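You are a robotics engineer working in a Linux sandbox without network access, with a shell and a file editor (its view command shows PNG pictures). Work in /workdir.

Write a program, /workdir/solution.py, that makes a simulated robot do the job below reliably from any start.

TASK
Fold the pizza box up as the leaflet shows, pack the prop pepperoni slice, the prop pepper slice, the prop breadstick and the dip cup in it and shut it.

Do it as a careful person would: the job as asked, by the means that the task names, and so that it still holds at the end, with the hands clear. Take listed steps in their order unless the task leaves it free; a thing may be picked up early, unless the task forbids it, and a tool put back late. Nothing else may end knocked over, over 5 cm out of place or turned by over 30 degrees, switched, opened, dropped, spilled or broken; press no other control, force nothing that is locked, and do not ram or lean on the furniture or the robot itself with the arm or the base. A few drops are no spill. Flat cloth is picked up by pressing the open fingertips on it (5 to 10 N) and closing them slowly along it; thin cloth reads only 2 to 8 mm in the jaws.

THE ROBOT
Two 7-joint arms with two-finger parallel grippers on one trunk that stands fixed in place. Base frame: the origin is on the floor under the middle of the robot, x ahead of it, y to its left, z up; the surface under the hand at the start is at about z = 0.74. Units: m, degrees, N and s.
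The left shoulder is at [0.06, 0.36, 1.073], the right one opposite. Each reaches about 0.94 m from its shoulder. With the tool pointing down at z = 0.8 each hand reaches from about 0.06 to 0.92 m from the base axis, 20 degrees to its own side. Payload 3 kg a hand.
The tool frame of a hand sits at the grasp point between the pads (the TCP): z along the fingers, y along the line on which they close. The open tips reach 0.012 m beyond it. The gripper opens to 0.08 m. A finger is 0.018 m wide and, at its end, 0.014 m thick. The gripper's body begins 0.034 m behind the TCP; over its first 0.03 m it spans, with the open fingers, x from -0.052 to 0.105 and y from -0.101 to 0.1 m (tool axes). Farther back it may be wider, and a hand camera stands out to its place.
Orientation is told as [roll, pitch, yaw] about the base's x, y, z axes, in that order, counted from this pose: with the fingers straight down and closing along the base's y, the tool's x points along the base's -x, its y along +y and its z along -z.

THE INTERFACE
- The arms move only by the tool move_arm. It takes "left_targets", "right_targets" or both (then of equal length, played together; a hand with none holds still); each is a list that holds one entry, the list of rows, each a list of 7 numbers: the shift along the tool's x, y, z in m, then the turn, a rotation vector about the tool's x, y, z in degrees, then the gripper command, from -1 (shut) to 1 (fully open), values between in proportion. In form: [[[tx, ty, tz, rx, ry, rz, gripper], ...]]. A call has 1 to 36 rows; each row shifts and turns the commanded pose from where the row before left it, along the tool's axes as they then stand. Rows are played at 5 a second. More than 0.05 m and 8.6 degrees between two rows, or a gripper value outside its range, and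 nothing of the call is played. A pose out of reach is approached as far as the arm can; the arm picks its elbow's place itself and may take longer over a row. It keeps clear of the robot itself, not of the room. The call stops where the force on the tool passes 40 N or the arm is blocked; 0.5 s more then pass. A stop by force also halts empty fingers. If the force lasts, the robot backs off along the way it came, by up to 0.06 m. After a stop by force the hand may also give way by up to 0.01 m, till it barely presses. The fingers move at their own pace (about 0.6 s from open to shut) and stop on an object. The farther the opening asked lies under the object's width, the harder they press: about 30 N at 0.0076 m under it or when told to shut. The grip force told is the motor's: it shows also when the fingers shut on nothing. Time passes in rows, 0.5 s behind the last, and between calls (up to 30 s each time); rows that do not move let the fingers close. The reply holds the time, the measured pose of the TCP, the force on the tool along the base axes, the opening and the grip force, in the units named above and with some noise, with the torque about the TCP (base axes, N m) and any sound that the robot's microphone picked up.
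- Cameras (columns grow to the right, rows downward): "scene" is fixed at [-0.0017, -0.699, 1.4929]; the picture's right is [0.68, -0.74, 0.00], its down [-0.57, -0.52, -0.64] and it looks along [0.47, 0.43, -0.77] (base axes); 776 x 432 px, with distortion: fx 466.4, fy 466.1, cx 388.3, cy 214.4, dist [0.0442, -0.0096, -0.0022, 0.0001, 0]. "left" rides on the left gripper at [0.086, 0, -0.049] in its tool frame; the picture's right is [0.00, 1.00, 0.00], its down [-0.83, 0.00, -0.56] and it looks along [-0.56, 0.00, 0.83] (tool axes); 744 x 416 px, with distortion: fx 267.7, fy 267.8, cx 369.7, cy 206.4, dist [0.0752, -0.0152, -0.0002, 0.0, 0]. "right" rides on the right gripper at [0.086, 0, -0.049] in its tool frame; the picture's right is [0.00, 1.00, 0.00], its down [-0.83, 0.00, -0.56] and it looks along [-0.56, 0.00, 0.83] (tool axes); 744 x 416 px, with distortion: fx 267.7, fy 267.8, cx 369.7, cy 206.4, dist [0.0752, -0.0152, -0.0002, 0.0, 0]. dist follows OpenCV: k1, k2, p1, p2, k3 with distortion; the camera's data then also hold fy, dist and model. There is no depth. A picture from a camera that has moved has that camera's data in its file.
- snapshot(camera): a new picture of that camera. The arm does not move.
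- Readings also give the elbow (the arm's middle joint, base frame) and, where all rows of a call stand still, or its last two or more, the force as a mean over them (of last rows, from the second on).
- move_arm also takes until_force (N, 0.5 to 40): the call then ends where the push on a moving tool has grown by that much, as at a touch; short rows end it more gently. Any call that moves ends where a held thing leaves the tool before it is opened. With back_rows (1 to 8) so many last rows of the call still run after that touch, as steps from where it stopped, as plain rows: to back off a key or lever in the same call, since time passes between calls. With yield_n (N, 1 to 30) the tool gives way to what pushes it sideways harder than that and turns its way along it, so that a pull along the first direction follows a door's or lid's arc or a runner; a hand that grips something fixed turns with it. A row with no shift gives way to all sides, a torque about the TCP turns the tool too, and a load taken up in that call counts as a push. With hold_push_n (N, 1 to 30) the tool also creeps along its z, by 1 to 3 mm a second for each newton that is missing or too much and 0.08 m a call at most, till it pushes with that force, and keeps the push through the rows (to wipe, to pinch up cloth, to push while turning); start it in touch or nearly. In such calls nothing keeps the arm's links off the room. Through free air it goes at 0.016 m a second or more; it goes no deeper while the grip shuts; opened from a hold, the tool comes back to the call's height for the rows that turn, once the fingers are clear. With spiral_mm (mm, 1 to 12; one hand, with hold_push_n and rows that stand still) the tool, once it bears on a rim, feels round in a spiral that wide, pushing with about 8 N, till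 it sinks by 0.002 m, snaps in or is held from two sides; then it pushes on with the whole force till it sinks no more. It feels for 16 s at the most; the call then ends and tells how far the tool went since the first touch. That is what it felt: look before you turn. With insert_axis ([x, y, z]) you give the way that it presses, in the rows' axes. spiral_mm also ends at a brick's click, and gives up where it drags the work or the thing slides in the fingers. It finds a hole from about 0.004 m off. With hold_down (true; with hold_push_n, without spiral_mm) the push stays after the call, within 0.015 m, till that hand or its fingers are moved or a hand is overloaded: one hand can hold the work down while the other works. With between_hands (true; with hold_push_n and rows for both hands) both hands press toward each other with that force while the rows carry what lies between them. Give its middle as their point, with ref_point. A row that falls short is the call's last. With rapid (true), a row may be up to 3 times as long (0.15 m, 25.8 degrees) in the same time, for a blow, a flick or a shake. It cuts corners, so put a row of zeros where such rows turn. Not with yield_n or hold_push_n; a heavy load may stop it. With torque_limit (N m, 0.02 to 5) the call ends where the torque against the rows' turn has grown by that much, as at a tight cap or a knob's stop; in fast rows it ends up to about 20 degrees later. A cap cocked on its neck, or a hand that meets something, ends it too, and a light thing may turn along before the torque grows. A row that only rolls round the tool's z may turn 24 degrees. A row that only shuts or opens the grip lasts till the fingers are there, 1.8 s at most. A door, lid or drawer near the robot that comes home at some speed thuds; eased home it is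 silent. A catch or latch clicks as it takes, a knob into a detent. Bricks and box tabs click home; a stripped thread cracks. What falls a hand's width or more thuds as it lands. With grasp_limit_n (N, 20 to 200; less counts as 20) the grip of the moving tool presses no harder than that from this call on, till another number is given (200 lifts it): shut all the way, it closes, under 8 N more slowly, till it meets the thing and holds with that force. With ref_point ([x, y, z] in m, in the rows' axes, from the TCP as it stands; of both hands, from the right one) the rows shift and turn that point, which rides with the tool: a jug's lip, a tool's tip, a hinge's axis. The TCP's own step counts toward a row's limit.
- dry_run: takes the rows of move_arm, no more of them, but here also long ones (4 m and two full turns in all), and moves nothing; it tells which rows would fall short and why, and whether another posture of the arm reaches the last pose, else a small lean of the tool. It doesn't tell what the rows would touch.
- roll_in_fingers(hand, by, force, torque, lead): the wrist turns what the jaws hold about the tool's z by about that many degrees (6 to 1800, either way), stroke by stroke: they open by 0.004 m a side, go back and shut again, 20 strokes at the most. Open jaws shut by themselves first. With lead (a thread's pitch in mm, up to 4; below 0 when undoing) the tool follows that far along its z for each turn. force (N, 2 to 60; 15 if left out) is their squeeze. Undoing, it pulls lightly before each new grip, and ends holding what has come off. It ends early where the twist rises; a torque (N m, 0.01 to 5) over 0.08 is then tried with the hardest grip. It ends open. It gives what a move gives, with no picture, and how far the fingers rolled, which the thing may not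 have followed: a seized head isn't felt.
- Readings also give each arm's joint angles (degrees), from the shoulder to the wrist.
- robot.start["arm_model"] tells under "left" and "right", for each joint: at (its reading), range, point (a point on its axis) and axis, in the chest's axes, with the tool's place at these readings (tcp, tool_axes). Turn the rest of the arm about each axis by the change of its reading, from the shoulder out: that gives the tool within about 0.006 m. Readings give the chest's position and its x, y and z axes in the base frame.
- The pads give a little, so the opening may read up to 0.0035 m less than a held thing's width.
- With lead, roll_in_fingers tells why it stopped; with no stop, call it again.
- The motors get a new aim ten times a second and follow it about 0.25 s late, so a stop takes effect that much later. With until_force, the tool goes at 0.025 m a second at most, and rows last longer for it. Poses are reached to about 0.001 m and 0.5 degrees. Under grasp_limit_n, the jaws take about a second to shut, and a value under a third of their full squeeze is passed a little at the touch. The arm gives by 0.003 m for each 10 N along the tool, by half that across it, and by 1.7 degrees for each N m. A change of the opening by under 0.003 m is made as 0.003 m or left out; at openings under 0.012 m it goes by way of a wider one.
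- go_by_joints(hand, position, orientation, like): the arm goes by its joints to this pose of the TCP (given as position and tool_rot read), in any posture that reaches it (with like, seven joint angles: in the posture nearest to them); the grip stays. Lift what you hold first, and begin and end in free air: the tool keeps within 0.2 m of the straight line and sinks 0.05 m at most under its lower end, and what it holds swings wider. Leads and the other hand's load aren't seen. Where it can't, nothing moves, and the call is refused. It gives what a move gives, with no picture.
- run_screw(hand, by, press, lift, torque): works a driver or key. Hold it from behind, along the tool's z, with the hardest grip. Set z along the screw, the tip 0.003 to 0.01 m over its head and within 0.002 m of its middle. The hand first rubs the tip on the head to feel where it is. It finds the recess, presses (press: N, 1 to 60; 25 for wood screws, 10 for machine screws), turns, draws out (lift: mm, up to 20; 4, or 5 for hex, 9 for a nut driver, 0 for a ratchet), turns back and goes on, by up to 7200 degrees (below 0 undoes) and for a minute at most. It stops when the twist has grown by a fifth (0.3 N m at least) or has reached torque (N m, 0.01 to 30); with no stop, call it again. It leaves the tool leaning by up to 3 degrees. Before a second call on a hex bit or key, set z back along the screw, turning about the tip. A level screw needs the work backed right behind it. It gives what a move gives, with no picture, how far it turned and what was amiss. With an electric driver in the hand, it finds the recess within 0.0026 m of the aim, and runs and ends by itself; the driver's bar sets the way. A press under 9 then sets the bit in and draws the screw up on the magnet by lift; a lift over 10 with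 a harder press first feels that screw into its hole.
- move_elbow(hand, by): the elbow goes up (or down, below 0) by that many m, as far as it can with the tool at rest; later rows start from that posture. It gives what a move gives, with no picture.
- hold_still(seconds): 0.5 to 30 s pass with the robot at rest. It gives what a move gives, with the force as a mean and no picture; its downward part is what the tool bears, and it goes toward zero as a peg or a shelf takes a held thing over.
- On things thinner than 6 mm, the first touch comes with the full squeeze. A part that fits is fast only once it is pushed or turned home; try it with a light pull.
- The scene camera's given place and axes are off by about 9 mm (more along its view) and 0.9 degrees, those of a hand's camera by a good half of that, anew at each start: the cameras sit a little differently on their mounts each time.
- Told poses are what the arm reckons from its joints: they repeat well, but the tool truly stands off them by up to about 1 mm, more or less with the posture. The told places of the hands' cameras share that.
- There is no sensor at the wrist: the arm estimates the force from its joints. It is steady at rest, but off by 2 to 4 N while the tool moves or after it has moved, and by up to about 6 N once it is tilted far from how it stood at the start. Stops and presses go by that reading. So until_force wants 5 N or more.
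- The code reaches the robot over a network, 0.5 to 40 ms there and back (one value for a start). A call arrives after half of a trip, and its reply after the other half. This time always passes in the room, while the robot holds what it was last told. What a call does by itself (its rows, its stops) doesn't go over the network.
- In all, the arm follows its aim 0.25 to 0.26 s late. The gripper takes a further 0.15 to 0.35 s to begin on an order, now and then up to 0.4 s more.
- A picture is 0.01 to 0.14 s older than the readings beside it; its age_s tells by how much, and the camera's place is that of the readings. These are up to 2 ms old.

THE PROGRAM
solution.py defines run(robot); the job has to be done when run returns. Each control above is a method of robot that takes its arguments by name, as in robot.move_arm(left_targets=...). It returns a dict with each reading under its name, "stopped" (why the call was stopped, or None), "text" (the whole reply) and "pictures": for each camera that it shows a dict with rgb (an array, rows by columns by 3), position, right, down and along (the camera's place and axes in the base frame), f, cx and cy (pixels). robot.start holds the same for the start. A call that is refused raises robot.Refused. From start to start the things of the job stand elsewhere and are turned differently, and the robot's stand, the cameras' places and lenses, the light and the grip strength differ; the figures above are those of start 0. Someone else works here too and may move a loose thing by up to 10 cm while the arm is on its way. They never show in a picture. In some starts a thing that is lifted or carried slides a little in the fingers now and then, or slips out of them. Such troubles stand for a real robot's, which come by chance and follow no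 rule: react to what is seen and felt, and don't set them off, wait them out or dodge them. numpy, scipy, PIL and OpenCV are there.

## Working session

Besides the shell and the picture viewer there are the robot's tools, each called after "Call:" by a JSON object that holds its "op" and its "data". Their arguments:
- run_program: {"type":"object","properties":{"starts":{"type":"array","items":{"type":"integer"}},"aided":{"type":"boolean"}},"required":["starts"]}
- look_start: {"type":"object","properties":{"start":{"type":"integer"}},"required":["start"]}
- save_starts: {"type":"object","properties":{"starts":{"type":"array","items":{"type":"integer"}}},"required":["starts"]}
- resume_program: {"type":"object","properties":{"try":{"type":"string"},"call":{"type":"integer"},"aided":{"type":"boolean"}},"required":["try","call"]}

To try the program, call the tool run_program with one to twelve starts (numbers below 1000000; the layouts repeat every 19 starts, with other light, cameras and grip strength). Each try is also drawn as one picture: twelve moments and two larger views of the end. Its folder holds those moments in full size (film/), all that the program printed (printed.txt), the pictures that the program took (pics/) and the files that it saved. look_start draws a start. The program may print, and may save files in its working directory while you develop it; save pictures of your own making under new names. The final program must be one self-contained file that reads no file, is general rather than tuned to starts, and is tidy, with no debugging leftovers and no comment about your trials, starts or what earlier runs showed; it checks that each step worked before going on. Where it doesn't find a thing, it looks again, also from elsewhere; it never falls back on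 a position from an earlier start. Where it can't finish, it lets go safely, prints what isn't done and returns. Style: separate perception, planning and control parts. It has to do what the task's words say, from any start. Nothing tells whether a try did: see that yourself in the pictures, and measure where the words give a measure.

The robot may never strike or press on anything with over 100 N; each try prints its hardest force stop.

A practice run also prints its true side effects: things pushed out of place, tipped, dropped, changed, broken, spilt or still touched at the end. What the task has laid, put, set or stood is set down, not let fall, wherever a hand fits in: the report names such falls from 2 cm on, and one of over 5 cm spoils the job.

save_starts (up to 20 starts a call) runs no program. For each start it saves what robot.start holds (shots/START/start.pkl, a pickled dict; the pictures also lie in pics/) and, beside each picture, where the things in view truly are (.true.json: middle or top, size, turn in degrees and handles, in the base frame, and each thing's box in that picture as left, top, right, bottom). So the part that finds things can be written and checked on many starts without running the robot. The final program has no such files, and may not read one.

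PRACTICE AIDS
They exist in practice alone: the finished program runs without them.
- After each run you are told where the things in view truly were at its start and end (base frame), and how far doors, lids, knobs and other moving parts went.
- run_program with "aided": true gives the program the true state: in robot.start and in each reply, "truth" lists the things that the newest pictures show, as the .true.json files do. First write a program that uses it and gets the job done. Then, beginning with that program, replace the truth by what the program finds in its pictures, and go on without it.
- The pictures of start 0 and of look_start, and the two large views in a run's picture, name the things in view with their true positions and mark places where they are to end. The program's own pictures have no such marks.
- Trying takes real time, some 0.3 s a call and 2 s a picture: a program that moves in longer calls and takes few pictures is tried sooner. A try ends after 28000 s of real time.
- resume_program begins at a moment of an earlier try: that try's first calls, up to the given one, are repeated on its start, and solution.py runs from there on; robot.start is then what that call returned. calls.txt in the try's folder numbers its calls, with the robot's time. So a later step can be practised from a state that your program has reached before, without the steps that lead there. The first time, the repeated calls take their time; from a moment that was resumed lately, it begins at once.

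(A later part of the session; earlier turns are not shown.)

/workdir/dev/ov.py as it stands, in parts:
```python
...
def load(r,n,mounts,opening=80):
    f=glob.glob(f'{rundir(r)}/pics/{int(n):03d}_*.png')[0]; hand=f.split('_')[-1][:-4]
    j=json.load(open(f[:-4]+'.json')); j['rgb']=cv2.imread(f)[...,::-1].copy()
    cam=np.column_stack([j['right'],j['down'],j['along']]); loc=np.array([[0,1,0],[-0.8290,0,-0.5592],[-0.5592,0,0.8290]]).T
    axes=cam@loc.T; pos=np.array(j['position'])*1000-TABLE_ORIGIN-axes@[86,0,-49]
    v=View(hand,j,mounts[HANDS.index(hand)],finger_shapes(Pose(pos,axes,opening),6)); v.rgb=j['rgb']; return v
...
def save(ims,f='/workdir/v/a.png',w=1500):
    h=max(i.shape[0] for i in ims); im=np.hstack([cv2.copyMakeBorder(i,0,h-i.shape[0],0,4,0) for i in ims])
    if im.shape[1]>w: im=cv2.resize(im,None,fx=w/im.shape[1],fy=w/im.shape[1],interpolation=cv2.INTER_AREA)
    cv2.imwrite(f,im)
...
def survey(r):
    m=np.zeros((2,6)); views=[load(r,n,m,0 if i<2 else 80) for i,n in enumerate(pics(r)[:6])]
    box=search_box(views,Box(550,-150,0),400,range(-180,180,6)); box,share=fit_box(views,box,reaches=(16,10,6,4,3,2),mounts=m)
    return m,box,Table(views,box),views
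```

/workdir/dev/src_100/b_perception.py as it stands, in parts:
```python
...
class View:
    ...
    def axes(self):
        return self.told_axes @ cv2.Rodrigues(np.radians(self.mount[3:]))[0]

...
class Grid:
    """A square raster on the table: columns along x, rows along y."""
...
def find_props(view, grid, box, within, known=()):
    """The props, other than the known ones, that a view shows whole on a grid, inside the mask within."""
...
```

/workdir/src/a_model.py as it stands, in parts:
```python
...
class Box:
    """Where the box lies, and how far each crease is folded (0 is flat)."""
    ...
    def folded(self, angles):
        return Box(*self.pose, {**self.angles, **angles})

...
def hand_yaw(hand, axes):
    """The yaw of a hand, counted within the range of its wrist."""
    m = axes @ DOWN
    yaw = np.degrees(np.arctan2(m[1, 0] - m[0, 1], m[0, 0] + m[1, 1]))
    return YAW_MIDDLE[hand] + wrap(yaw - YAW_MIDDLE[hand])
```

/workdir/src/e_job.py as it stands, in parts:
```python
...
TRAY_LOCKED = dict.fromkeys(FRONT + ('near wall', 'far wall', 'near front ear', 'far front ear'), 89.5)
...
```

```bash
cd /workdir && cat src/b_perception.py
```

```text
# ======================================================================================
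# Perception
# ======================================================================================

TABLE_TINT = -0.15      # log(blue / red), counted from the table's, above which a pixel is table
FOOD_TINT = -0.62       # ... below which it is one of the coloured props
PEPPER_GREEN = -0.52    # log(green / red), counted likewise, that most of the pepper topping exceeds
MOUNT_SPREAD = np.array([3.5, 3.5, 3.5, 0.4, 0.4, 0.4])


class View:
    """A picture of a hand camera. mount is that camera's error of place and axes, shared by its views."""

    def __init__(self, hand, picture, mount, fingers):
        self.hand, self.mount = hand, mount
        self.told_position = np.asarray(picture['position']) * 1000 - TABLE_ORIGIN
        told = np.column_stack([picture['right'], picture['down'], picture['along']])
        self.told_axes = Rotation.from_matrix(told).as_matrix()
        self.focal = np.array([picture['f'], picture.get('fy', picture['f'])])
        self.centre = np.array([picture['cx'], picture['cy']])
        self.distortion = picture.get('dist', np.zeros(5))
        rgb = np.float32(picture['rgb'])
        self.red = rgb[..., 0].copy()
        self.usable = np.ones(self.red.shape, np.float32)
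        for finger in fingers:
            outline = cv2.convexHull(np.int32(self.project(finger)))
            cv2.fillConvexPoly(self.usable, outline, 0)
        soft = cv2.blur(rgb, (3, 3)) + 4
        tint, greenness = np.log(soft[..., 2] / soft[..., 0]), np.log(soft[..., 1] / soft[..., 0])
        table = (self.usable > 0) & (tint > np.percentile(tint[self.usable > 0], 98) - 0.12)
        self.tint, self.greenness = tint - np.median(tint[table]), greenness - np.median(greenness[table])

    @property
    def position(self):
        return self.told_position + self.told_axes @ self.mount[:3]

    @property
    def axes(self):
        return self.told_axes @ cv2.Rodrigues(np.radians(self.mount[3:]))[0]

    def project(self, points):
        """Pixels of points of the table frame; far outside the picture for points behind the lens."""
        local = (points - self.position) @ self.axes
        depth = np.maximum(local[..., 2], 1e-3)
        x, y = local[..., 0] / depth, local[..., 1] / depth
        r = np.minimum(x * x + y * y, 3.5)
        k1, k2, p1, p2, k3 = self.distortion
        scale = 1 + r * (k1 + r * (k2 + r * k3))
        x, y = np.clip(x, -9, 9), np.clip(y, -9, 9)
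        bent = np.stack([x * scale + 2 * p1 * x * y + p2 * (r + 2 * x * x),
                         y * scale + p1 * (r + 2 * y * y) + 2 * p2 * x * y], -1)
        return bent * self.focal + self.centre

    def sample(self, image, pixels):
        pixels = np.float32(pixels)
        flat = pixels.reshape(-1, pixels.shape[-2], 2)
        return cv2.remap(image, flat, None, cv2.INTER_LINEAR).reshape(pixels.shape[:-1])

    def from_above(self, grid):
        """The tint, and where it is seen, over a grid on the table."""
        pixels = self.project(raised(grid.points, 0))
        return self.sample(self.tint, pixels), self.sample(self.usable, pixels) > 0.99

    def on_table(self, points):
        """Where points seem to lie on the table, seen from this camera."""
        eye = self.position
        return eye[:2] + (points[:, :2] - eye[:2]) * (eye[2] / np.maximum(eye[2] - points[:, 2:], 30))


class Grid:
    """A square raster on the table: columns along x, rows along y."""

    def __init__(self, middle, reach, step):
        self.step = step
        ticks = step * np.arange(-int(reach / step), int(reach / step) + 1)
        self.points = np.stack(np.meshgrid(ticks + middle[0], ticks + middle[1]), -1)
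        self.shape = self.points.shape[:2]

    def cells(self, points):
        return (np.asarray(points)[..., :2] - self.points[0, 0]) / self.step

    def places(self, cells):
        return cells * self.step + self.points[0, 0]

    def paint(self, shapes):
        """Mask of the convex hulls of these sets of points."""
        mask = np.zeros(self.shape, np.uint8)
        for shape in shapes:
            cv2.fillConvexPoly(mask, cv2.convexHull(np.int32(self.cells(shape) * 16)), 1, shift=4)
        return mask

    def grown(self, mask, by):
        size = 2 * int(round(by / self.step)) + 1
        return cv2.dilate(np.uint8(mask), cv2.getStructuringElement(cv2.MORPH_ELLIPSE, (size, size)))

    def distance(self, mask):
        """Distance of each cell from the mask."""
        return cv2.distanceTransform(np.uint8(mask == 0), cv2.DIST_L2, 5) * self.step

    def look_up(self, image, points):
        column, row = np.moveaxis(np.int32(np.round(self.cells(points))), -1, 0)
        return image[np.clip(row, 0, self.shape[0] - 1), np.clip(column, 0, self.shape[1] - 1)]


# --- The box: its outline is searched from above, then its edges are fitted ---------------

class EdgeModel:
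    """Points along the edges of the panels, and the planes that bound each panel."""

    def __init__(self, spacing=9.0):
        points, tangents, owners = [], [], []
        self.planes = np.zeros((len(PANELS), 9, 4))
        self.planes[..., 3] = 1
        self.white = np.ones((len(PANELS), 9), bool)
        for i, (name, panel) in enumerate(PANELS.items()):
            self.planes[i, :2] = [(0, 0, 1, CARD), (0, 0, -1, 0)]
            joined = [panel] * bool(panel.parent) + [p for p in PANELS.values() if p.parent == name]
            for k, (a, b) in enumerate(zip(panel.outline, np.roll(panel.outline, -1, 0))):
                tangent = raised(unit(b - a), 0)
                normal = np.cross(tangent, Z)
                self.planes[i, 2 + k] = (*normal, normal[:2] @ a)
                self.white[i, 2 + k] = any(np.abs((np.array([a, b]) - p.crease[:2]) @ p.outward[:2]).max() < 0.1
                                           for p in joined)
                count = int(np.linalg.norm(b - a) / spacing)
                for share in (np.arange(count) + 0.5) / max(count, 1):
                    for z in (0, CARD):
                        points.append(raised(a + share * (b - a), z))
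                        tangents.append(tangent)
                        owners.append(i)
        self.points, self.tangents, self.owners = np.array(points), np.array(tangents), np.array(owners)
        self.carried = {crease: np.array([hangs_on(name, crease) for name in PANELS]) for crease in CREASES}

    def cast(self, axes, origins, eye, targets):
        """What the rays from the eye to the targets meet first: is it the box, is it white, how far."""
        normals = np.einsum('pij,pkj->pki', axes, self.planes[..., :3])
        room = self.planes[..., 3] - np.einsum('pki,pi->pk', normals, eye - origins)
        closing = (np.float32(targets - eye) @ np.float32(normals.reshape(-1, 3).T)).reshape(-1, *room.shape)
        reach = np.float32(room) / np.where(closing == 0, np.float32(1e-9), closing)
        entries = np.where(closing < 0, reach, np.float32(0))
        entry, leaving = entries.max(2), np.where(closing >= 0, reach, np.float32(9)).min(2)
        entry = np.where((entry < leaving) & (entry > 0), entry, np.inf)
        rays, first = np.arange(len(targets)), entry.argmin(1)
        hit = np.isfinite(entry[rays, first])
        return hit, hit & self.white[first, entries[rays, first].argmax(1)], entry[rays, first]

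    def visible(self, view, box, only=None):
        """The edge points that a view should show as white card next to a cut edge or the table."""
        axes, origins = map(np.array, zip(*box.frames().values()))
        chosen = np.ones(len(self.owners), bool) if only is None else self.carried[only][self.owners]
        owners = self.owners[chosen]
        points = np.einsum('nij,nj->ni', axes[owners], self.points[chosen]) + origins[owners]
        tangents = np.einsum('nij,nj->ni', axes[owners], self.tangents[chosen])
        keep = view.sample(view.usable, view.project(points)[:, None] + SURROUND).min(1) > 0.99
        owners, points, tangents = owners[keep], points[keep], tangents[keep]
        if not len(points):
            return None
        eye = view.position
        across = unit(np.cross(points - eye, tangents))
        pixel = ((points - eye) @ view.axes[:, 2] / view.focal[0])[:, None] * across
        offsets = np.array([-2.0, -0.1, 0.1, 0.8, -0.8, 2.0])[:, None, None]
        hit, white, depth = (a.reshape(len(offsets), -1) for a in
                             self.cast(axes, origins, eye, (points + offsets * pixel).reshape(-1, 3)))
        forward = white[0] & white[1] & ~white[2] & ~white[3]
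        backward = white[5] & white[2] & ~white[1] & ~white[4]
        keep = (forward | backward) & (np.minimum(depth[1], depth[2]) > 0.985)
        if not keep.any():
            return None
        outward = np.where(forward[:, None], across, -across)[keep]
        points, pixels = points[keep], view.project(points[keep])
        along = unit(view.project(points + tangents[keep]) - pixels)
        normals = along[:, ::-1] * [1, -1]
        normals *= np.sign(np.sum(normals * (view.project(points + outward) - pixels), 1))[:, None]
        return Edges(owners[keep], points, pixels, normals, ~np.where(forward, hit[5], hit[0])[keep])


Edges = namedtuple('Edges', 'owners points pixels normals on_table')
SURROUND = np.array([(-4, -4), (-4, 4), (4, -4), (4, 4)])
EDGES = EdgeModel()


def measure_edges(view, edges, reach):
    """For each edge point: how many pixels out a step from bright to dark lies, and whether there is one."""
    steps = np.arange(-reach - 3, reach + 3.1, 0.5)
    lines = edges.pixels[:, None] + steps[:, None] * edges.normals[:, None]
    aside = edges.normals[:, None, ::-1] * [1, -1]
    red = np.mean([view.sample(view.red, lines + k * aside) for k in (-2, -1, 0, 1, 2)], 0)
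    table = view.sample(view.tint, lines) > TABLE_TINT
    drop = red[:, 4:-8] - red[:, 8:-4]
    contrast = drop / (red[:, 4:-8] + 10)
    good = (contrast > 0.1) & ~table[:, :-12]
    good[:, 1:-1] &= (drop[:, 1:-1] >= drop[:, :-2]) & (drop[:, 1:-1] >= drop[:, 2:])
    good[:, [0, -1]] = False
    if reach > 4:
        good &= table[:, 12:] | ~edges.on_table[:, None]
    offsets = steps[6:-6]
    merit = good * np.minimum(contrast, 0.3) * np.exp(-0.5 * (offsets / reach) ** 2)
    rows, best = np.arange(len(merit)), np.clip(merit.argmax(1), 1, len(offsets) - 2)
    before, peak, after = (drop[rows, best + k] for k in (-1, 0, 1))
    fine = 0.25 * (after - before) / np.maximum(2 * peak - before - after, 1e-3)
    return offsets[best] + np.clip(fine, -0.5, 0.5), merit.max(1) > 0


def edge_slopes(view, box, edges, creases):
    """How the edge points move across the picture with the box's pose, its creases and the camera's mount."""
    pull = np.stack([np.sum((view.project(edges.points + 0.1 * axis) - edges.pixels) * edges.normals, 1) / 0.1
                     for axis in (X, Y, Z)], 1)
    frames = box.frames()
    columns = [pull[:, 0], pull[:, 1], np.radians(np.cross(edges.points - box.origin, pull)[:, 2])]
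    for name in creases:
        axes, origin = frames[name]
        lever = edges.points - (axes @ PANELS[name].crease + origin)
        torque = np.cross(lever, pull) @ (axes @ np.cross(PANELS[name].outward, Z))
        columns.append(np.radians(torque) * EDGES.carried[name][edges.owners])
    mount = np.zeros((len(pull), len(HANDS), 6))
    mount[:, HANDS.index(view.hand)] = -np.hstack([
        pull @ view.axes, np.radians(np.cross(edges.points - view.position, pull)) @ view.axes])
    return np.hstack([np.stack(columns, 1), mount.reshape(len(pull), -1)])


def fit_box(views, box, creases=(), reaches=(8, 5, 3, 2, 2), mounts=None):
    """Fit the box's pose and these creases to the pictures; given the mounts, correct those as well.

    Returns the box and the share of its expected edge points that were found.
    """
    first, share = box, 0.0
    for reach in reaches:
        slopes, offsets, expected = [], [], 0
        for view in views:
            edges = EDGES.visible(view, box)
            if edges:
                offset, found = measure_edges(view, edges, reach)
                slopes.append(edge_slopes(view, box, edges, creases)[found])
                offsets.append(offset[found])
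                expected += len(found)
        if sum(map(len, offsets)) < 20:
            return first, 0.0
        slopes, offsets = np.vstack(slopes), np.concatenate(offsets)
        drift = [*(box.pose - first.pose), *(box.angles[c] - first.angles[c] for c in creases)]
        spread = [30, 30, 10] + [4] * len(creases)
        if mounts is None:
            slopes = slopes[:, :len(drift)]
        else:
            drift, spread = drift + [*mounts.ravel()], spread + [*MOUNT_SPREAD] * len(HANDS)
        stiffness = 1 / np.square(spread)
        step = np.zeros(len(drift))
        for scale in (reach, reach / 2, reach / 4, reach / 4):
            weights = 1 / (1 + ((offsets - slopes @ step) / scale) ** 2)
            step = np.linalg.solve(slopes.T * weights @ slopes + np.diag(stiffness),
                                   slopes.T @ (weights * offsets) - stiffness * drift)
        share = np.sum(np.abs(offsets - slopes @ step) < 1.3) / expected
        box = box.moved_to(box.pose + step[:3]).folded(
            {c: box.angles[c] + d for c, d in zip(creases, step[3:])})
        if mounts is not None:
            mounts += step[-mounts.size:].reshape(mounts.shape)
    return box, share


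def agreement(views, box, only=None):
    """How well the pictures bear out the edges of the box, or of the panels beyond one crease."""
    total = 0.0
    for view in views:
        edges = EDGES.visible(view, box, only)
        if edges:
            offset, found = measure_edges(view, edges, 2.5)
            total += np.sum(found * np.exp(-0.5 * (offset / 1.5) ** 2) - 0.3)
    return total


def covers_table(views, box, only):
    """How much of the panels beyond a crease would stand where the pictures show bare table."""
    points = np.vstack([0.75 * corners + 0.25 * corners.mean(0)
                        for name, corners in zip(PANELS, box.corners()) if hangs_on(name, only)])
    return sum(np.sum((view.sample(view.tint, pixels) > TABLE_TINT) & (view.sample(view.usable, pixels) > 0.99))
               for view in views for pixels in [view.project(points)])


def search_creases(views, box, crease, guesses):
    """The box with the guess (angles by crease, all beyond this one) that suits the pictures clearly best."""
    boxes = [box] + [box.folded(guess) for guess in guesses]
    return max(boxes, key=lambda b: agreement(views, b, crease) - 2 * covers_table(views, b, crease) + 5 * (b is box))


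def search_box(views, box, reach, turns, step=6.0):
    """The place near the box's where its outline best matches what is not table."""
    size = step * int(470 / step)
    area, patch = Grid(box.origin, reach + size, step), Grid(box.origin, size, step)
    seen = [np.float32(np.where(tint > TABLE_TINT, -1, 1) * usable)
            for tint, usable in (view.from_above(area) for view in views)]
    best = (-np.inf, box.pose)
    for angle in turns:
        corners = box.moved_to(box.pose + [0, 0, angle]).corners()
        score = 0
        for view, image in zip(views, seen):
            shape = patch.paint([view.on_table(c) for c in corners])
            core = 1 - patch.grown(1 - shape, 30)
            pattern = np.float32(2.0 * shape - patch.grown(shape, 30) - 0.7 * core)
            score = score + cv2.matchTemplate(image, pattern, cv2.TM_CCORR)
        _, top, _, cell = cv2.minMaxLoc(score)
        shift = (np.array(cell) - (len(score) - 1) / 2) * step
        best = max(best, (top, box.pose + [*shift, angle]), key=lambda b: b[0])
    return box.moved_to(best[1])


# --- The props and the table ------------------------------------------------------------

CUP_TOP, CUP_RING = 26, 19.5
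BEARINGS = np.array([heading(a)[:2] for a in range(0, 360, 3)]).T


def fit_prop(view, outline, prop):
    """Lay the outline of a prop over one seen from above."""
    extent = (outline @ BEARINGS).max(0)

    def misfit(guess):
        swell = guess[3]
        gaps = (view.on_table(prop._replace(pose=guess[:3]).hull) @ BEARINGS).max(0) + swell - extent
        return np.append(gaps, 5 * swell)

    middle, _, angle = cv2.minAreaRect(np.float32(outline))
    best = min((least_squares(misfit, [*middle, angle + extra, 0], max_nfev=20)
                for extra in range(0, 360 if prop.tumbled else 180, 90)), key=lambda fit: fit.cost)
    return prop._replace(pose=best.x[:3], misfit=np.sqrt(np.mean(best.fun ** 2)))


def name_slice(view, prop):
    """Tell the slices apart by their topping: green rings or red discs. One that lies face down has no name."""
    topping = np.array([(x, y, prop.z + 16) for x in np.arange(-20, 21, 1.0) for y in np.arange(-29, 30, 1.0)])
    pixels = view.project(topping @ turn(Z, prop.pose[2]).T + raised(prop.pose[:2], 0))
    low, quarter, high = np.percentile(view.sample(view.greenness, pixels), [8, 25, 92])
    kind, least_contrast = ('pepper slice', 0.1) if quarter > PEPPER_GREEN else ('pepperoni slice', 0.3)
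    return prop._replace(kind=kind if high - low > least_contrast else 'slice')


def find_props(view, grid, box, within, known=()):
    """The props, other than the known ones, that a view shows whole on a grid, inside the mask within."""
    tint, usable = view.from_above(grid)
    food = usable & within & (tint < FOOD_TINT)
    card = grid.paint([view.on_table(c) for c in box.corners()])
    near_card = grid.grown(card, 6) > 0
    pale = usable & within & (tint < TABLE_TINT) & ~near_card & (grid.grown(food, 5) == 0)
    food &= grid.grown(grid.paint([view.on_table(prop.hull) for prop in known]), 3) == 0
    props = []
    for kinds, mask in ((('pepper slice', 'breadstick'), food), (('dip cup',), pale)):
        mask = cv2.morphologyEx(np.uint8(mask), cv2.MORPH_OPEN, np.ones((5, 5), np.uint8))
        for contour in cv2.findContours(mask, cv2.RETR_EXTERNAL, cv2.CHAIN_APPROX_NONE)[0]:
            if not 900 < cv2.contourArea(contour) * grid.step ** 2 < 12000:
                continue
            outline = grid.places(contour[:, 0])
            blob = grid.paint([outline])
            ring = grid.grown(blob, 8) > grid.grown(blob, 4)
            if not usable[ring].all() or np.mean((within & ((tint > TABLE_TINT) | near_card))[ring]) < 0.6:
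                continue
            on_card = card[blob > 0].mean() > 0.6
            options = [Prop(kind, None, z=CARD * on_card) for kind in kinds]
            if 'dip cup' in kinds and np.mean(tint[ring] > TABLE_TINT) > 0.8:
                options += [Prop('dip cup', None, tumbled=way) for way in TUMBLED_CUP]
            prop = min((fit_prop(view, outline, option) for option in options),
                       key=lambda fit: fit.misfit + 0.5 * bool(fit.tumbled))
            if prop.misfit < (4 if on_card else 2.5):
                props.append(name_slice(view, prop) if 'slice' in prop.kind else prop)
    return props


def find_cup_on_card(view, box):
    """The cup, in a list, where it stands on or beside the white card.

    It shows by the dark ring on its lid or, upside down, by its bright round bottom.
    """
    grid = Grid(box.to_table(BLANK_MIDDLE), 320, 1.0)
    pixels = view.project(raised(grid.points, CUP_TOP + CARD))
    red = view.sample(view.red, pixels) * view.sample(view.usable, pixels)
    rings, discs = [], []
    for way in BEARINGS.T[::8]:
        inner, ring, outer = (cv2.warpAffine(red, np.column_stack([np.eye(2), -radius * way]), grid.shape)
                              for radius in (CUP_RING - 3.5, CUP_RING, CUP_RING + 2.5))
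        rings.append((np.minimum(inner, outer) - ring) / (inner + 20))
        discs.append((inner - np.maximum(ring, outer)) / (inner + 20))
    card, bottom = grid.paint(box.corners()), grid.paint(box.corners()[:1])
    bare_bottom = 1 - grid.grown((bottom == 0) | (view.sample(view.tint, pixels) < FOOD_TINT), 14)
    for contrasts, area, least, tumbled in ((rings, grid.grown(card, 40), 0.04, None),
                                            (discs, bare_bottom, 0.08, 'on its lid')):
        _, contrast, _, cell = cv2.minMaxLoc(np.sort(contrasts, 0)[3] * area)
        if contrast > least:
            return [Prop('dip cup', np.append(grid.places(np.array(cell)), 0), 2.5, CARD * card[cell[::-1]], tumbled)]
    return []


def filled_share(view, prop):
    """How much of the place where a prop should stand shows something other than the table."""
    grid = Grid(prop.pose, 110, 1.5)
    tint, usable = view.from_above(grid)
    inside = usable & (grid.grown(1 - grid.paint([view.on_table(prop.hull)]), 5) == 0)
    return np.sum(tint[inside] < TABLE_TINT) / max(1, inside.sum())


def best_sightings(views, grid, box, within, known=()):
    """Each kind of prop that the views show, as its steepest and cleanest view has it."""
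    found = [(view, find_props(view, grid, box, within, known)) for view in views]
    if not any(prop.kind == 'dip cup' for _, props in found for prop in props):
        found += [(view, find_cup_on_card(view, box)) for view in views]
    sightings = [(np.linalg.norm(view.position[:2] - prop.pose[:2]) + 150 * prop.misfit, prop)
                 for view, props in found for prop in props]
    best = {}
    for _, prop in sorted(sightings, key=lambda sighting: sighting[0]):
        if all(np.linalg.norm(prop.pose[:2] - other.pose[:2]) > 25 for other in [*best.values(), *known]):
            best.setdefault(prop.kind, prop)
    return best


class Table:
    """The table top as a map: how far each place is from its edge and from things that stay on it."""

    def __init__(self, views, box):
        self.grid = grid = Grid((550, -100), 800, 4.0)
        tints, usable = map(np.array, zip(*[view.from_above(grid) for view in views]))
        seen, bare = usable.sum(0), (usable & (tints > TABLE_TINT)).sum(0)
        top = cv2.morphologyEx(np.uint8(2 * bare > np.maximum(seen, 2)), cv2.MORPH_OPEN, np.ones((3, 3), np.uint8))
        contours = cv2.findContours(top, cv2.RETR_EXTERNAL, cv2.CHAIN_APPROX_SIMPLE)[0]
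        corners = grid.places(cv2.boxPoints(cv2.minAreaRect(max(contours, key=cv2.contourArea))))
        self.from_edge = grid.distance(1 - grid.paint([corners]))
        blank = grid.grown(grid.paint(box.corners()), 12)
        covered = np.uint8((self.from_edge > 12) & (seen > 0) & (bare == 0) & (blank == 0))
        self.fixed = cv2.morphologyEx(covered, cv2.MORPH_OPEN, np.ones((23, 23), np.uint8))
        self.from_fixed = grid.distance(self.fixed)

    def edge_room(self, points):
        return self.grid.look_up(self.from_edge, points)

    def fixed_room(self, points):
        """Distance of points from the leaflet, which stands like a tent and leans away from the robot."""
        return self.grid.look_up(self.from_fixed, points - 0.3 * points[..., 2:] * X)
```

```bash
cd /workdir && ls runs/115_start183/pics | grep png | tr '\n' ' '; echo; tail -60 runs/115_start183/calls.txt | cut -c1-200
```

```text
000_left.png 000_right.png 000_scene.png 004_left.png 005_right.png 010_left.png 011_right.png 017_left.png 018_right.png 025_left.png 026_right.png 029_left.png 031_left.png 042_left.png 045_left.png 059_left.png 060_right.png 062_left.png 064_left.png 076_left.png 079_left.png 094_left.png 095_right.png 097_left.png 102_left.png 103_right.png 108_left.png 109_right.png 113_left.png 114_right.png 120_left.png 121_right.png 126_left.png 127_right.png 131_left.png 132_right.png 137_left.png 138_right.png 145_left.png 146_right.png 151_left.png 152_right.png 157_left.png 158_right.png 
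78 113.3 s move_arm
79 113.3 s snapshot
80 114.4 s move_arm
81 115.3 s move_arm
82 120.0 s move_arm
83 120.0 s snapshot
84 120.0 s snapshot
85 121.2 s move_arm
86 123.1 s move_arm
87 127.4 s move_arm
88 127.4 s snapshot
89 127.5 s snapshot
90 128.2 s move_arm
91 129.7 s move_arm
92 132.4 s move_arm
93 132.4 s snapshot
94 132.4 s snapshot
95 133.2 s move_arm
96 134.1 s move_arm
97 137.0 s move_arm
98 138.3 s go_by_joints
99 138.3 s snapshot
100 138.4 s snapshot
101 139.6 s move_arm
102 141.9 s move_arm
103 147.8 s move_arm
104 147.8 s snapshot
105 147.8 s snapshot
106 148.5 s move_arm
107 150.0 s move_arm
108 152.7 s move_arm
109 152.7 s snapshot
110 152.8 s snapshot
111 153.5 s move_arm
112 154.4 s move_arm
113 157.3 s move_arm
114 157.3 s snapshot
115 157.3 s snapshot
116 158.6 s move_arm
117 159.5 s move_arm
118 164.7 s move_arm
119 166.0 s go_by_joints
120 168.2 s go_by_joints
121 168.2 s snapshot
122 168.2 s snapshot
123 168.9 s move_arm
124 170.4 s move_arm
125 173.3 s move_arm
126 174.7 s go_by_joints
127 174.7 s snapshot
128 174.8 s snapshot
129 175.5 s move_arm
130 176.4 s move_arm
131 179.3 s move_arm
132 179.3 s snapshot
133 179.3 s snapshot
134 181.6 s move_arm
135 182.7 s move_arm
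136 184.4 s move_arm
137 185.6 s move_arm
```

```bash
cd /workdir && python -c "
from PIL import Image
import numpy as np
r='runs/115_start183/pics/'
names=['076_left','079_left','094_left','097_left','108_left','113_left']
ims=[Image.open(r+n+'.png').convert('RGB') for n in names]
w,h=ims[0].size
M=Image.new('RGB',(2*w,3*h))
for i,im in enumerate(ims): M.paste(im,((i%2)*w,(i//2)*h))
M.save('v/a.png')
"; cat dev/ov.py; cat dev/t164.py
```

```text
"""ov.py RUN STATE pic... : load views, helper for overlays"""
import sys,glob,json,pickle,cv2,numpy as np
G={}
exec(''.join(open(f).read() for f in sorted(glob.glob('/workdir/src/*.py'))),G); globals().update({k:v for k,v in G.items() if not k.startswith('__')})
np.set_printoptions(precision=1,suppress=True,linewidth=200)
def rundir(r): return glob.glob(f'/workdir/runs/{r.split(":")[0]}_start{r.split(":")[1] if ":" in r else "*"}')[0]
def state(r,n):
    st=pickle.load(open(f'{rundir(r)}/state_{n}.pkl','rb')); st['box']=Box(*st['pose'],st['angles']); return st
def table(r):
    t=Table.__new__(Table); t.__dict__.update(pickle.load(open(f'{rundir(r)}/table.pkl','rb'))); t.grid=Grid((550,-100),800,4.0); return t
def load(r,n,mounts,opening=80):
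    f=glob.glob(f'{rundir(r)}/pics/{int(n):03d}_*.png')[0]; hand=f.split('_')[-1][:-4]
    j=json.load(open(f[:-4]+'.json')); j['rgb']=cv2.imread(f)[...,::-1].copy()
    cam=np.column_stack([j['right'],j['down'],j['along']]); loc=np.array([[0,1,0],[-0.8290,0,-0.5592],[-0.5592,0,0.8290]]).T
    axes=cam@loc.T; pos=np.array(j['position'])*1000-TABLE_ORIGIN-axes@[86,0,-49]
    v=View(hand,j,mounts[HANDS.index(hand)],finger_shapes(Pose(pos,axes,opening),6)); v.rgb=j['rgb']; return v
def overlay(v,box,scale=3,crop=None,reach=2.5):
    im=cv2.resize(v.rgb[...,::-1],None,fx=scale,fy=scale,interpolation=cv2.INTER_CUBIC)
    e=EDGES.visible(v,box)
    if e:
        off,found=measure_edges(v,e,reach)
        for p,f,o in zip(e.pixels,found,off): cv2.circle(im,tuple(np.int32((p+0.5)*scale)),1,(0,200,0) if f and abs(o)<1.3 else (0,0,255),-1)
        if crop is None:
            lo,hi=e.pixels.min(0)-12,e.pixels.max(0)+12; crop=(*np.maximum(lo,0),*hi)
    if crop is not None:
        a=np.int32(np.array(crop)*scale); im=im[a[1]:a[3],a[0]:a[2]]
    return im
def save(ims,f='/workdir/v/a.png',w=1500):
    h=max(i.shape[0] for i in ims); im=np.hstack([cv2.copyMakeBorder(i,0,h-i.shape[0],0,4,0) for i in ims])
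    if im.shape[1]>w: im=cv2.resize(im,None,fx=w/im.shape[1],fy=w/im.shape[1],interpolation=cv2.INTER_AREA)
    cv2.imwrite(f,im)
def pics(r): return sorted(int(f.split('/')[-1].split('_')[0]) for f in glob.glob(rundir(r)+'/pics/*.png') if 'scene' not in f and not f.split('/')[-1].startswith('000'))
def survey(r):
    m=np.zeros((2,6)); views=[load(r,n,m,0 if i<2 else 80) for i,n in enumerate(pics(r)[:6])]
    box=search_box(views,Box(550,-150,0),400,range(-180,180,6)); box,share=fit_box(views,box,reaches=(16,10,6,4,3,2),mounts=m)
    return m,box,Table(views,box),views
import sys; sys.path.insert(0,'/workdir/dev')
from ov import *
r='112:164'
m,box,tab,views=survey(r)
box=Box(502,-97,0)
V=lambda *n:[load(r,k,m) for k in n]
box=fit_box(V(149,150),box,reaches=(16,10,6,4))[0]
box,s=fit_box(V(154,155,161,162,166,167,172,173),box,reaches=(8,5,3,2,2),mounts=m); print(box.pose,s,m)
def show(b,s): print(b.pose,round(s,2),{k:round(v) for k,v in b.angles.items() if abs(v)>1})
box,s=Job.estimate(V(177,178),box,()); show(box,s)
for name,p in (('near wall',(224,225)),('far wall',(252,253))):
    box=box.folded({name:KEPT_SHARE*FOLDS[name].peak}); box,s=Job.estimate(V(*p),box,[name]); show(box,s)
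ears=['far front ear','near front ear']
for p in ((280,281),(300,301),(321,322),(341,342)):
    box,s=Job.estimate(V(*p),box,ears); show(box,s)
pickle.dump((m,box.pose,box.angles),open('/tmp/b164.pkl','wb'))
save([overlay(v,box,2) for v in V(341,342)])
```

View /workdir/v/a.png

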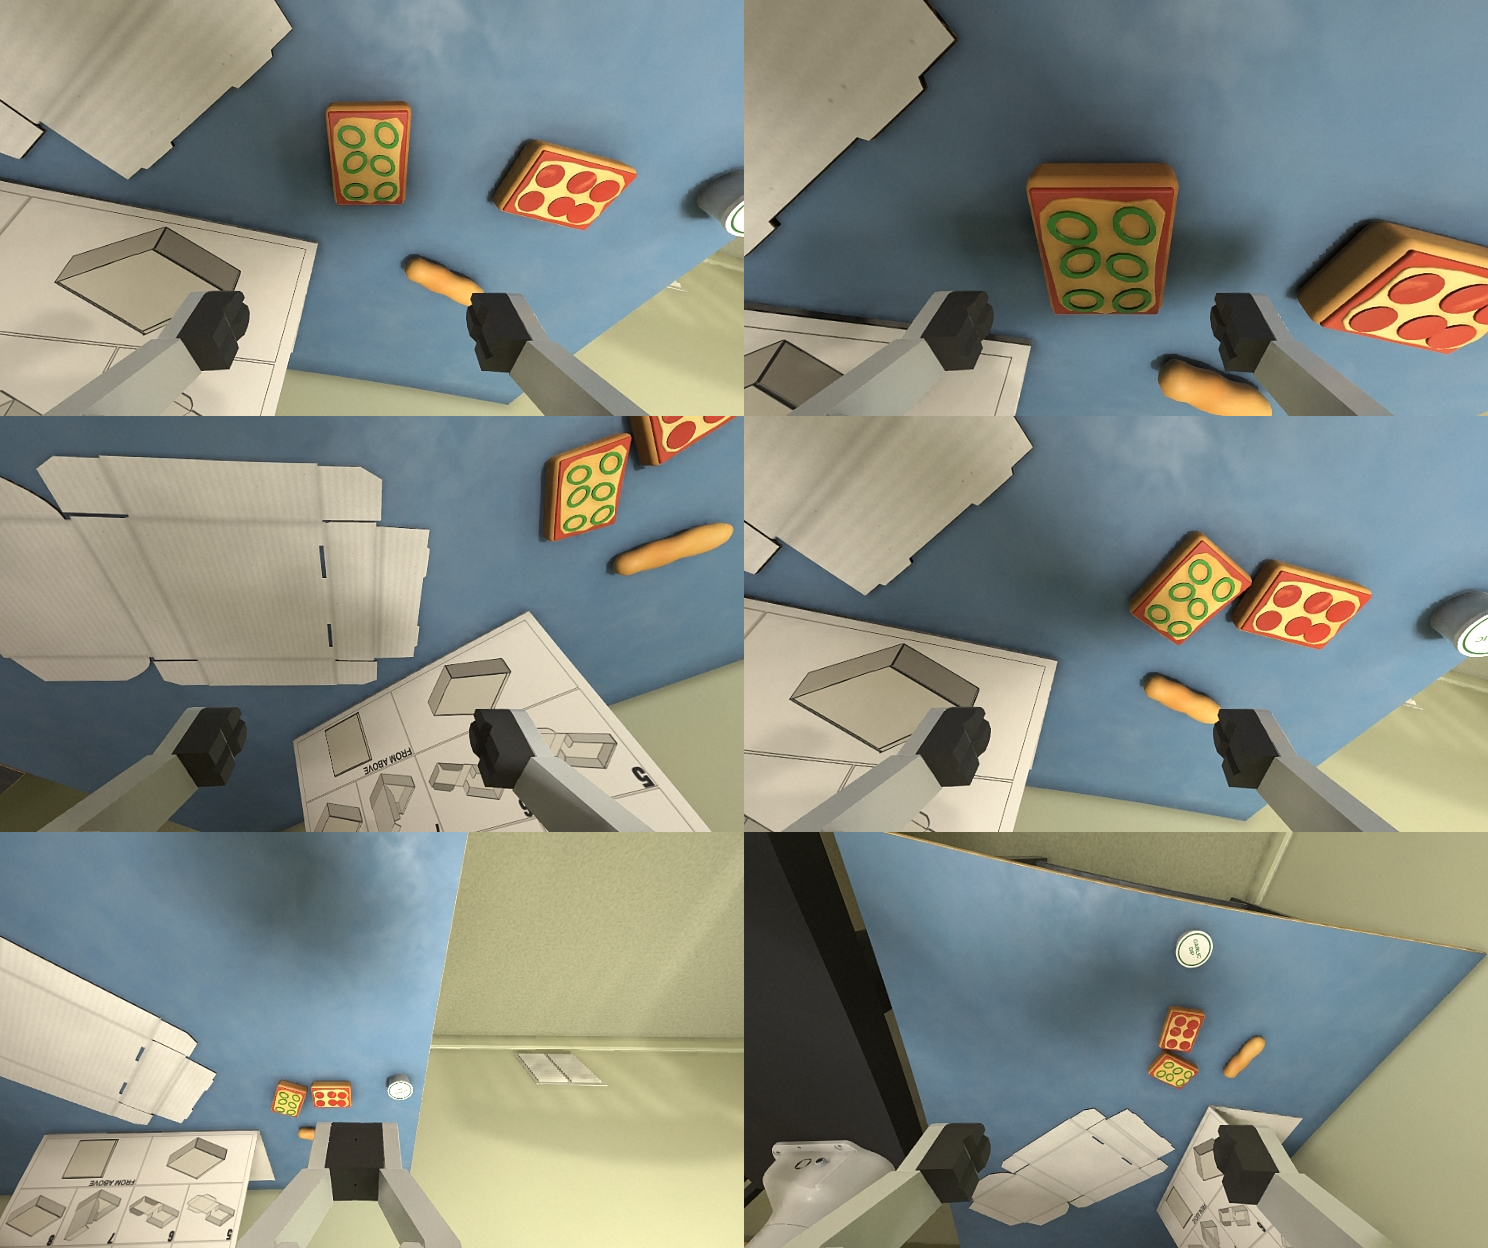

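```bash
cd /workdir && sed -n 150,240p src/a_model.py; ls runs/115_start164/pics | grep png | tail -22 | tr '\n' ' '
```

```text
    def frames(self):
        """For each panel, the turn and shift that take its flat shape to where it is now."""
        frames = {'bottom': (self.axes, self.origin)}
        for name in CREASES:
            panel = PANELS[name]
            axes, origin = frames[panel.parent]
            fold = turn(np.cross(panel.outward, Z), self.angles[name])
            frames[name] = (axes @ fold, origin + axes @ (panel.crease - fold @ panel.crease))
        return frames

    def corners(self):
        """The corners of each panel in the table frame."""
        return [raised(PANELS[name].outline, CARD / 2) @ axes.T + origin
                for name, (axes, origin) in self.frames().items()]


def rounded_slab(width, length, layers):
    """Hull points of a solid made of rounded rectangles: (height, inset, corner radius) each."""
    points = []
    for z, inset, radius in layers:
        for angle in np.arange(7.5, 360, 15):
            way = heading(angle)
            half = np.array([width / 2, length / 2, 0]) - (inset + radius) * (X + Y)
            points.append(np.sign(way) * half + radius * way + z * Z)
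    return np.array(points)


# grip: how far over the prop's underside the fingertips take it; slot: its place in the box
Shape = namedtuple('Shape', 'width length hull grip slot')
SLICE_HULL = rounded_slab(54, 73.5, [(0, 0, 6), (15, 0, 6)])
CUP_HULL = rounded_slab(46, 46, [(0, 5, 18), (26, 0, 23)])
KINDS = {
    'pepperoni slice': Shape(54, 74, SLICE_HULL, 7.5, (-34, -41)),
    'pepper slice': Shape(54, 74, SLICE_HULL, 7.5, (-34, 39)),
    'breadstick': Shape(26, 90, rounded_slab(26, 90, [(2, 5, 8), (10, 0, 13), (19, 5, 8)]), 7, (40, -32)),
    'dip cup': Shape(46, 46, CUP_HULL, 12, (38, 48)),
}
TUMBLED_CUP = {
    'on its side': Shape(26, 46, (CUP_HULL - 13 * Z) @ turn(Y, 79).T + 20 * Z, 12, (38, 48)),
    'on its lid': Shape(46, 46, 26 * Z - CUP_HULL, 6, (38, 48)),
}


class Prop(namedtuple('Prop', 'kind pose misfit z tumbled', defaults=(0.0, 0.0, None))):
    """pose: x, y and the heading of its short side; misfit: how far its outline is off; z: what it stands on."""

    @property
    def shape(self):
        return TUMBLED_CUP[self.tumbled] if self.tumbled else KINDS[self.kind]

    @property
    def hull(self):
        return self.shape.hull @ turn(Z, self.pose[2]).T + raised(self.pose[:2], self.z)

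    def put_at(self, place, angle, z):
        return self._replace(pose=np.array([*place[:2], angle]), z=z)


# A hand's pose. opening None leaves the fingers as they are.
Pose = namedtuple('Pose', 'position axes opening')
DOWN = np.diag([-1.0, 1.0, -1.0])
TIP = 12.0              # the fingertips beyond the TCP
FINGER = 14.5           # thickness of a fingertip
CORNER = 4.0            # radius of its corners
OPEN = 80.0
SHOULDERS = {'left': np.array([60, 360, 333.0]), 'right': np.array([60, -360, 333.0])}
ARM_LENGTH = 713.0      # from the shoulder to the end of the forearm, all but straight
YAW_MIDDLE, YAW_PLAY = {'left': -68, 'right': 68}, 150
HAND_BODY = np.array([(x, y, z) for z in (-34, -95) for x, y in
                      [(x, y) for x in (-32, 32) for y in (-102, -50, 50, 102)]
                      + [(x, y) for x in (-52, 105) for y in (-30, 30)]], float)


def finger_shapes(pose, margin=0.0):
    """The corners of both fingers of a hand."""
    profile = ((-margin, TIP + margin), (FINGER + margin, TIP + margin), (-margin, -34), (26 + margin, -34))
    return [np.array([(x, side * (pose.opening / 2 + y), z) for x in (-9 - margin, 9 + margin) for y, z in profile])
            @ pose.axes.T + pose.position for side in (-1, 1)]


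def hand_axes(yaw, lean=0.0, toward=Y):
    """Axes of a hand that points down with this yaw, its wrist leaning toward a level direction."""
    return turn(np.cross(Z, toward), lean) @ turn(Z, yaw) @ DOWN


def hand_yaw(hand, axes):
    """The yaw of a hand, counted within the range of its wrist."""
    m = axes @ DOWN
    yaw = np.degrees(np.arctan2(m[1, 0] - m[0, 1], m[0, 0] + m[1, 1]))
    return YAW_MIDDLE[hand] + wrap(yaw - YAW_MIDDLE[hand])
472_left.png 473_right.png 475_left.png 477_left.png 485_left.png 489_left.png 490_right.png 492_left.png 494_left.png 508_left.png 509_right.png 511_left.png 513_left.png 522_left.png 527_left.png 528_right.png 530_left.png 532_left.png 540_left.png 544_left.png 545_right.png 548_left.png 
```

```bash
cd /workdir && python -c "
from PIL import Image
import glob
f=sorted(glob.glob('runs/115_start164/pics/*_left.png'))[-12:]
print(f)
ims=[Image.open(n).convert('RGB').resize((558,312)) for n in f]
w,h=ims[0].size
M=Image.new('RGB',(3*w,4*h))
for i,im in enumerate(ims): M.paste(im,((i%3)*w,(i//3)*h))
M.save('v/b.png')
"
```

```text
['runs/115_start164/pics/492_left.png', 'runs/115_start164/pics/494_left.png', 'runs/115_start164/pics/508_left.png', 'runs/115_start164/pics/511_left.png', 'runs/115_start164/pics/513_left.png', 'runs/115_start164/pics/522_left.png', 'runs/115_start164/pics/527_left.png', 'runs/115_start164/pics/530_left.png', 'runs/115_start164/pics/532_left.png', 'runs/115_start164/pics/540_left.png', 'runs/115_start164/pics/544_left.png', 'runs/115_start164/pics/548_left.png']
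```

View /workdir/v/b.png

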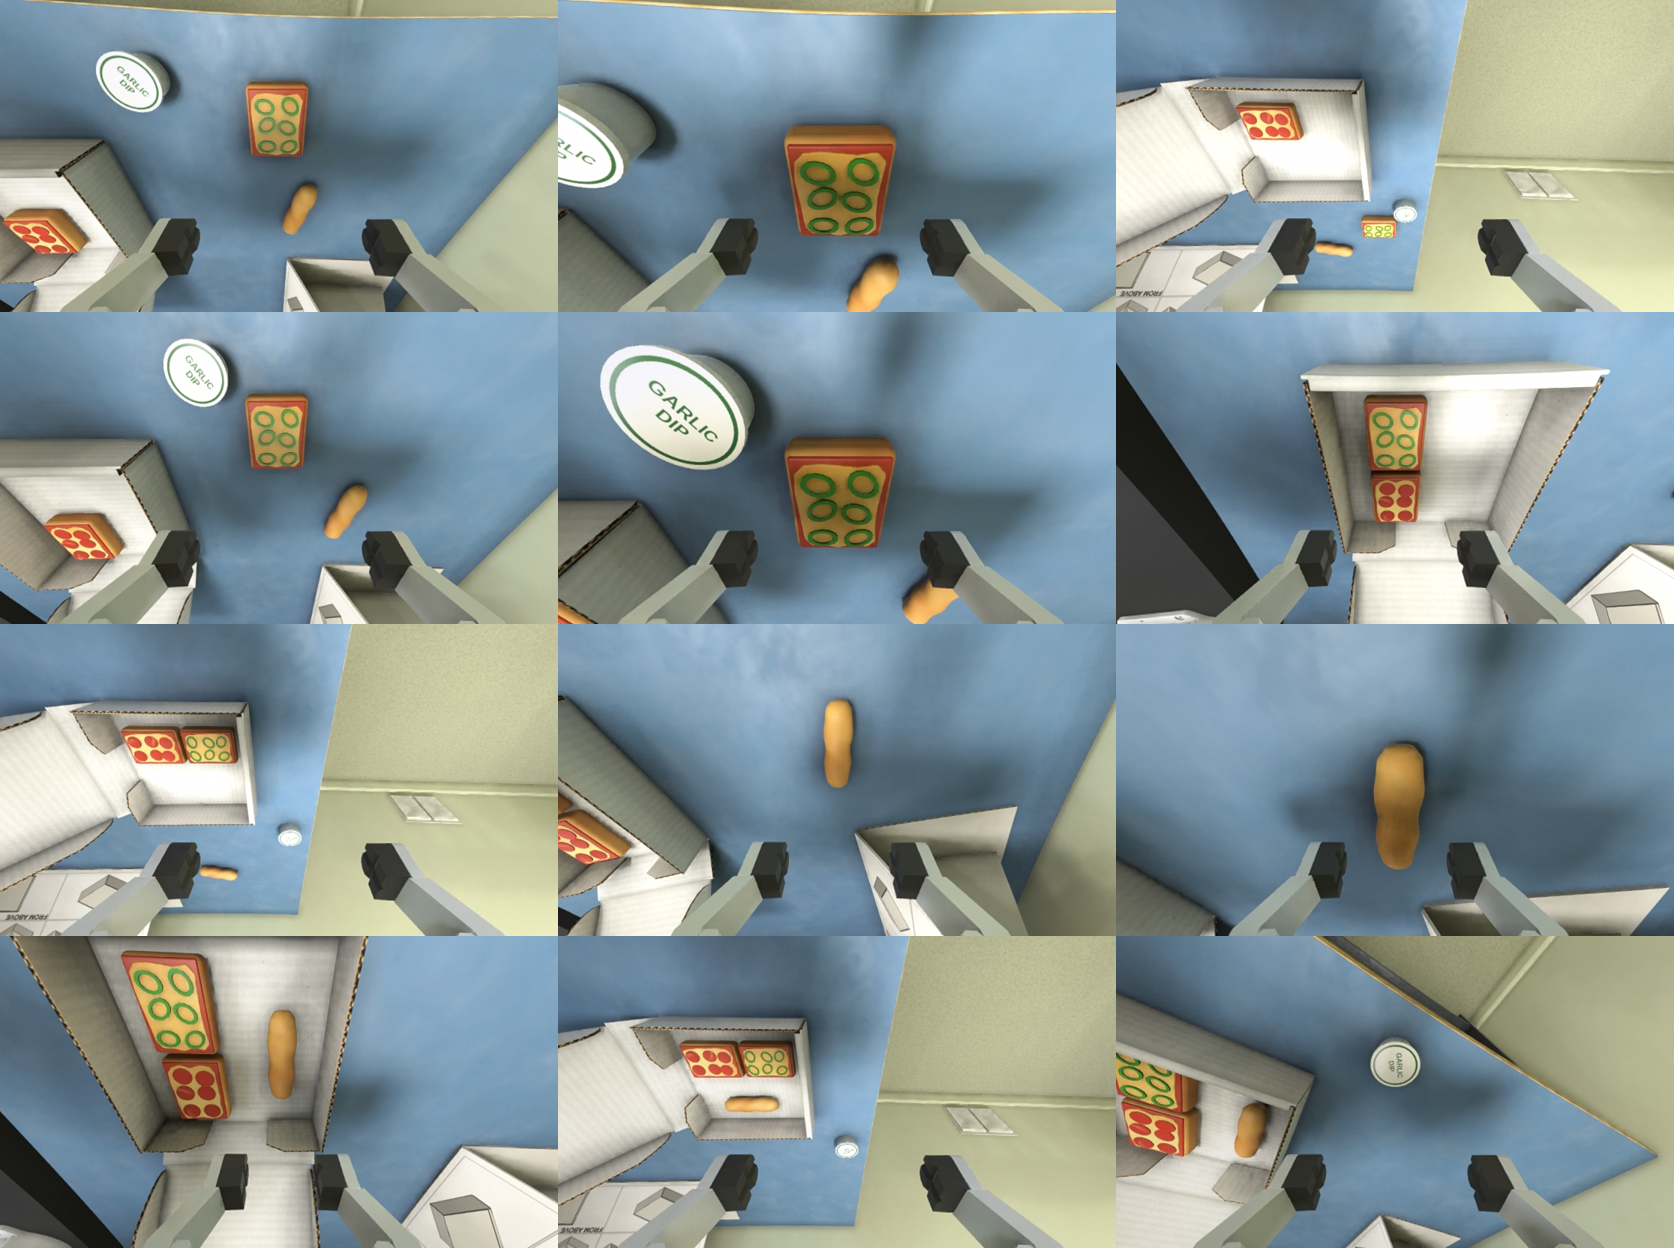

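```bash
cd /workdir && cat > dev/t164b.py <<'E'
import sys; sys.path.insert(0,'/workdir/dev')
from ov import *
r='115:164'
m,box,tab,views=survey(r)
loc=np.array([[0,1,0],[-0.8290,0,-0.5592],[-0.5592,0,0.8290]]).T
for n in (522,530,532,540):
    v=load(r,n,m); axes=v.told_axes@loc.T; pos=v.told_position-axes@[86,0,-49]
    print(n,pos,hand_yaw('left',axes),axes[:,2])
box=Box(495,95,0).folded({**TRAY_LOCKED,'back wall':40,'lid':11})
for n in (527,530,532,540,544):
    v=load(r,n,m); g=Grid((600,150),300,1.2)
    print(n,[(p.kind,p.pose,round(p.misfit,1)) for p in find_props(v,g,box,np.ones(g.shape,bool))])
E
python dev/t164b.py; grep -n "def pick_up" -A62 src/d_control.py; tail -32 runs/115_start164/calls.txt
```

```text
522 [455.9 133.  141.8] -88.00545650757144 [ 0. -0. -1.]
530 [795.2 101.6 140.9] -103.97402361907675 [-0. -0. -1.]
532 [793.8 101.   48. ] -103.9645727714784 [-0. -0. -1.]
540 [542.7  91.  142.2] -87.50832898431452 [ 0. -0. -1.]
527 [('dip cup', array([645.9, 261.7,  90.7]), np.float64(0.6))]
530 [('breadstick', array([794.1,  98.3, 165.5]), np.float64(0.6))]
532 [('breadstick', array([794.9,  98.8, 165.5]), np.float64(0.6))]
540 [('breadstick', array([545.6,  89.5,   2.8]), np.float64(0.8))]
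544 [('breadstick', array([545.3,  91.1,   3.2]), np.float64(0.9)), ('dip cup', array([645.9, 261.4,  90.7]), np.float64(0.6))]
469:    def pick_up(self, prop, grasp, height):
470-        """Take a prop from above it and lift it so far."""
471-        arms, hand, pose = self.arms, grasp.hand, grasp.pose
472-        arms.move(hand, [drawn_back(pose)] + [shifted(pose, (30 + 15 * prop.z) * Z)] * 2)
473-        if filled_share(arms.view(hand), prop) < 0.85:
474-            raise Setback('the prop is not where it was seen')
475-        arms.sync(hand)
476-        arms.move(hand, [pose], 6, until_force=9)
477-        self.holding[hand] = pose.opening
478-        if abs(arms.grip(hand, 0, 8, grasp_limit_n=GENTLE) - grasp.width + 2) > 6:
479-            raise Setback('the fingers did not close on the prop')
480-        del self.holding[hand]
481-        self.laden[hand] = grasp
482-        self.carry(hand, [shifted(pose, height * Z)._replace(opening=None)])
483-
484-    def carry(self, hand, path, step=20):
485-        """Move with a prop; in short steps, only until it meets something."""
486-        arms = self.arms
487-        try:
488-            if step < 10:
489-                arms.touch(hand, path, step, 7)
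490-            else:
491-                arms.move(hand, path, step, 6)
492-        finally:
493-            if arms.lost_load() or arms.measured(hand).opening < self.laden[hand].width - 10:
494-                self.holding[hand] = min(OPEN, self.laden.pop(hand).width + 6)
495-        if hand not in self.laden:
496-            raise Setback('the prop slipped out')
497-
498-    def set_down(self, hand, pose, opening):
499-        """Lower the held prop until it stands, and let go."""
500-        arms = self.arms
501-        arms.sync(hand)
502-        self.carry(hand, [shifted(pose, 6 * Z), shifted(pose, -0.7 * Z)], 5)
503-        if arms.measured(hand).position[2] > pose.position[2] + 12:
504-            raise Setback('the prop met something on its way down')
505-        del self.laden[hand]
506-        arms.grip(hand, opening, 5)
507-        arms.move(hand, [hovering(arms.command[hand], 70), hovering(arms.command[hand])], 25, grasp_limit_n=FIRM)
467 864.3 s move_arm
468 866.0 s move_arm
469 866.0 s snapshot
470 867.3 s move_arm
471 868.6 s move_arm
472 871.7 s move_arm
473 873.8 s go_by_joints
474 873.8 s snapshot
475 873.8 s snapshot
476 881.6 s move_arm
477 881.6 s snapshot
478 883.5 s move_arm
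479 883.5 s snapshot
480 885.1 s move_arm
481 887.8 s move_arm
482 889.1 s move_arm
483 892.5 s move_arm
484 895.9 s move_arm
485 897.8 s move_arm
486 899.5 s move_arm
487 899.5 s snapshot
488 900.8 s move_arm
489 902.3 s move_arm
490 905.4 s move_arm
491 905.4 s snapshot
492 905.5 s snapshot
493 912.4 s move_arm
494 912.4 s snapshot
495 914.3 s move_arm
496 915.4 s move_arm
497 917.1 s move_arm
498 918.2 s move_arm
```

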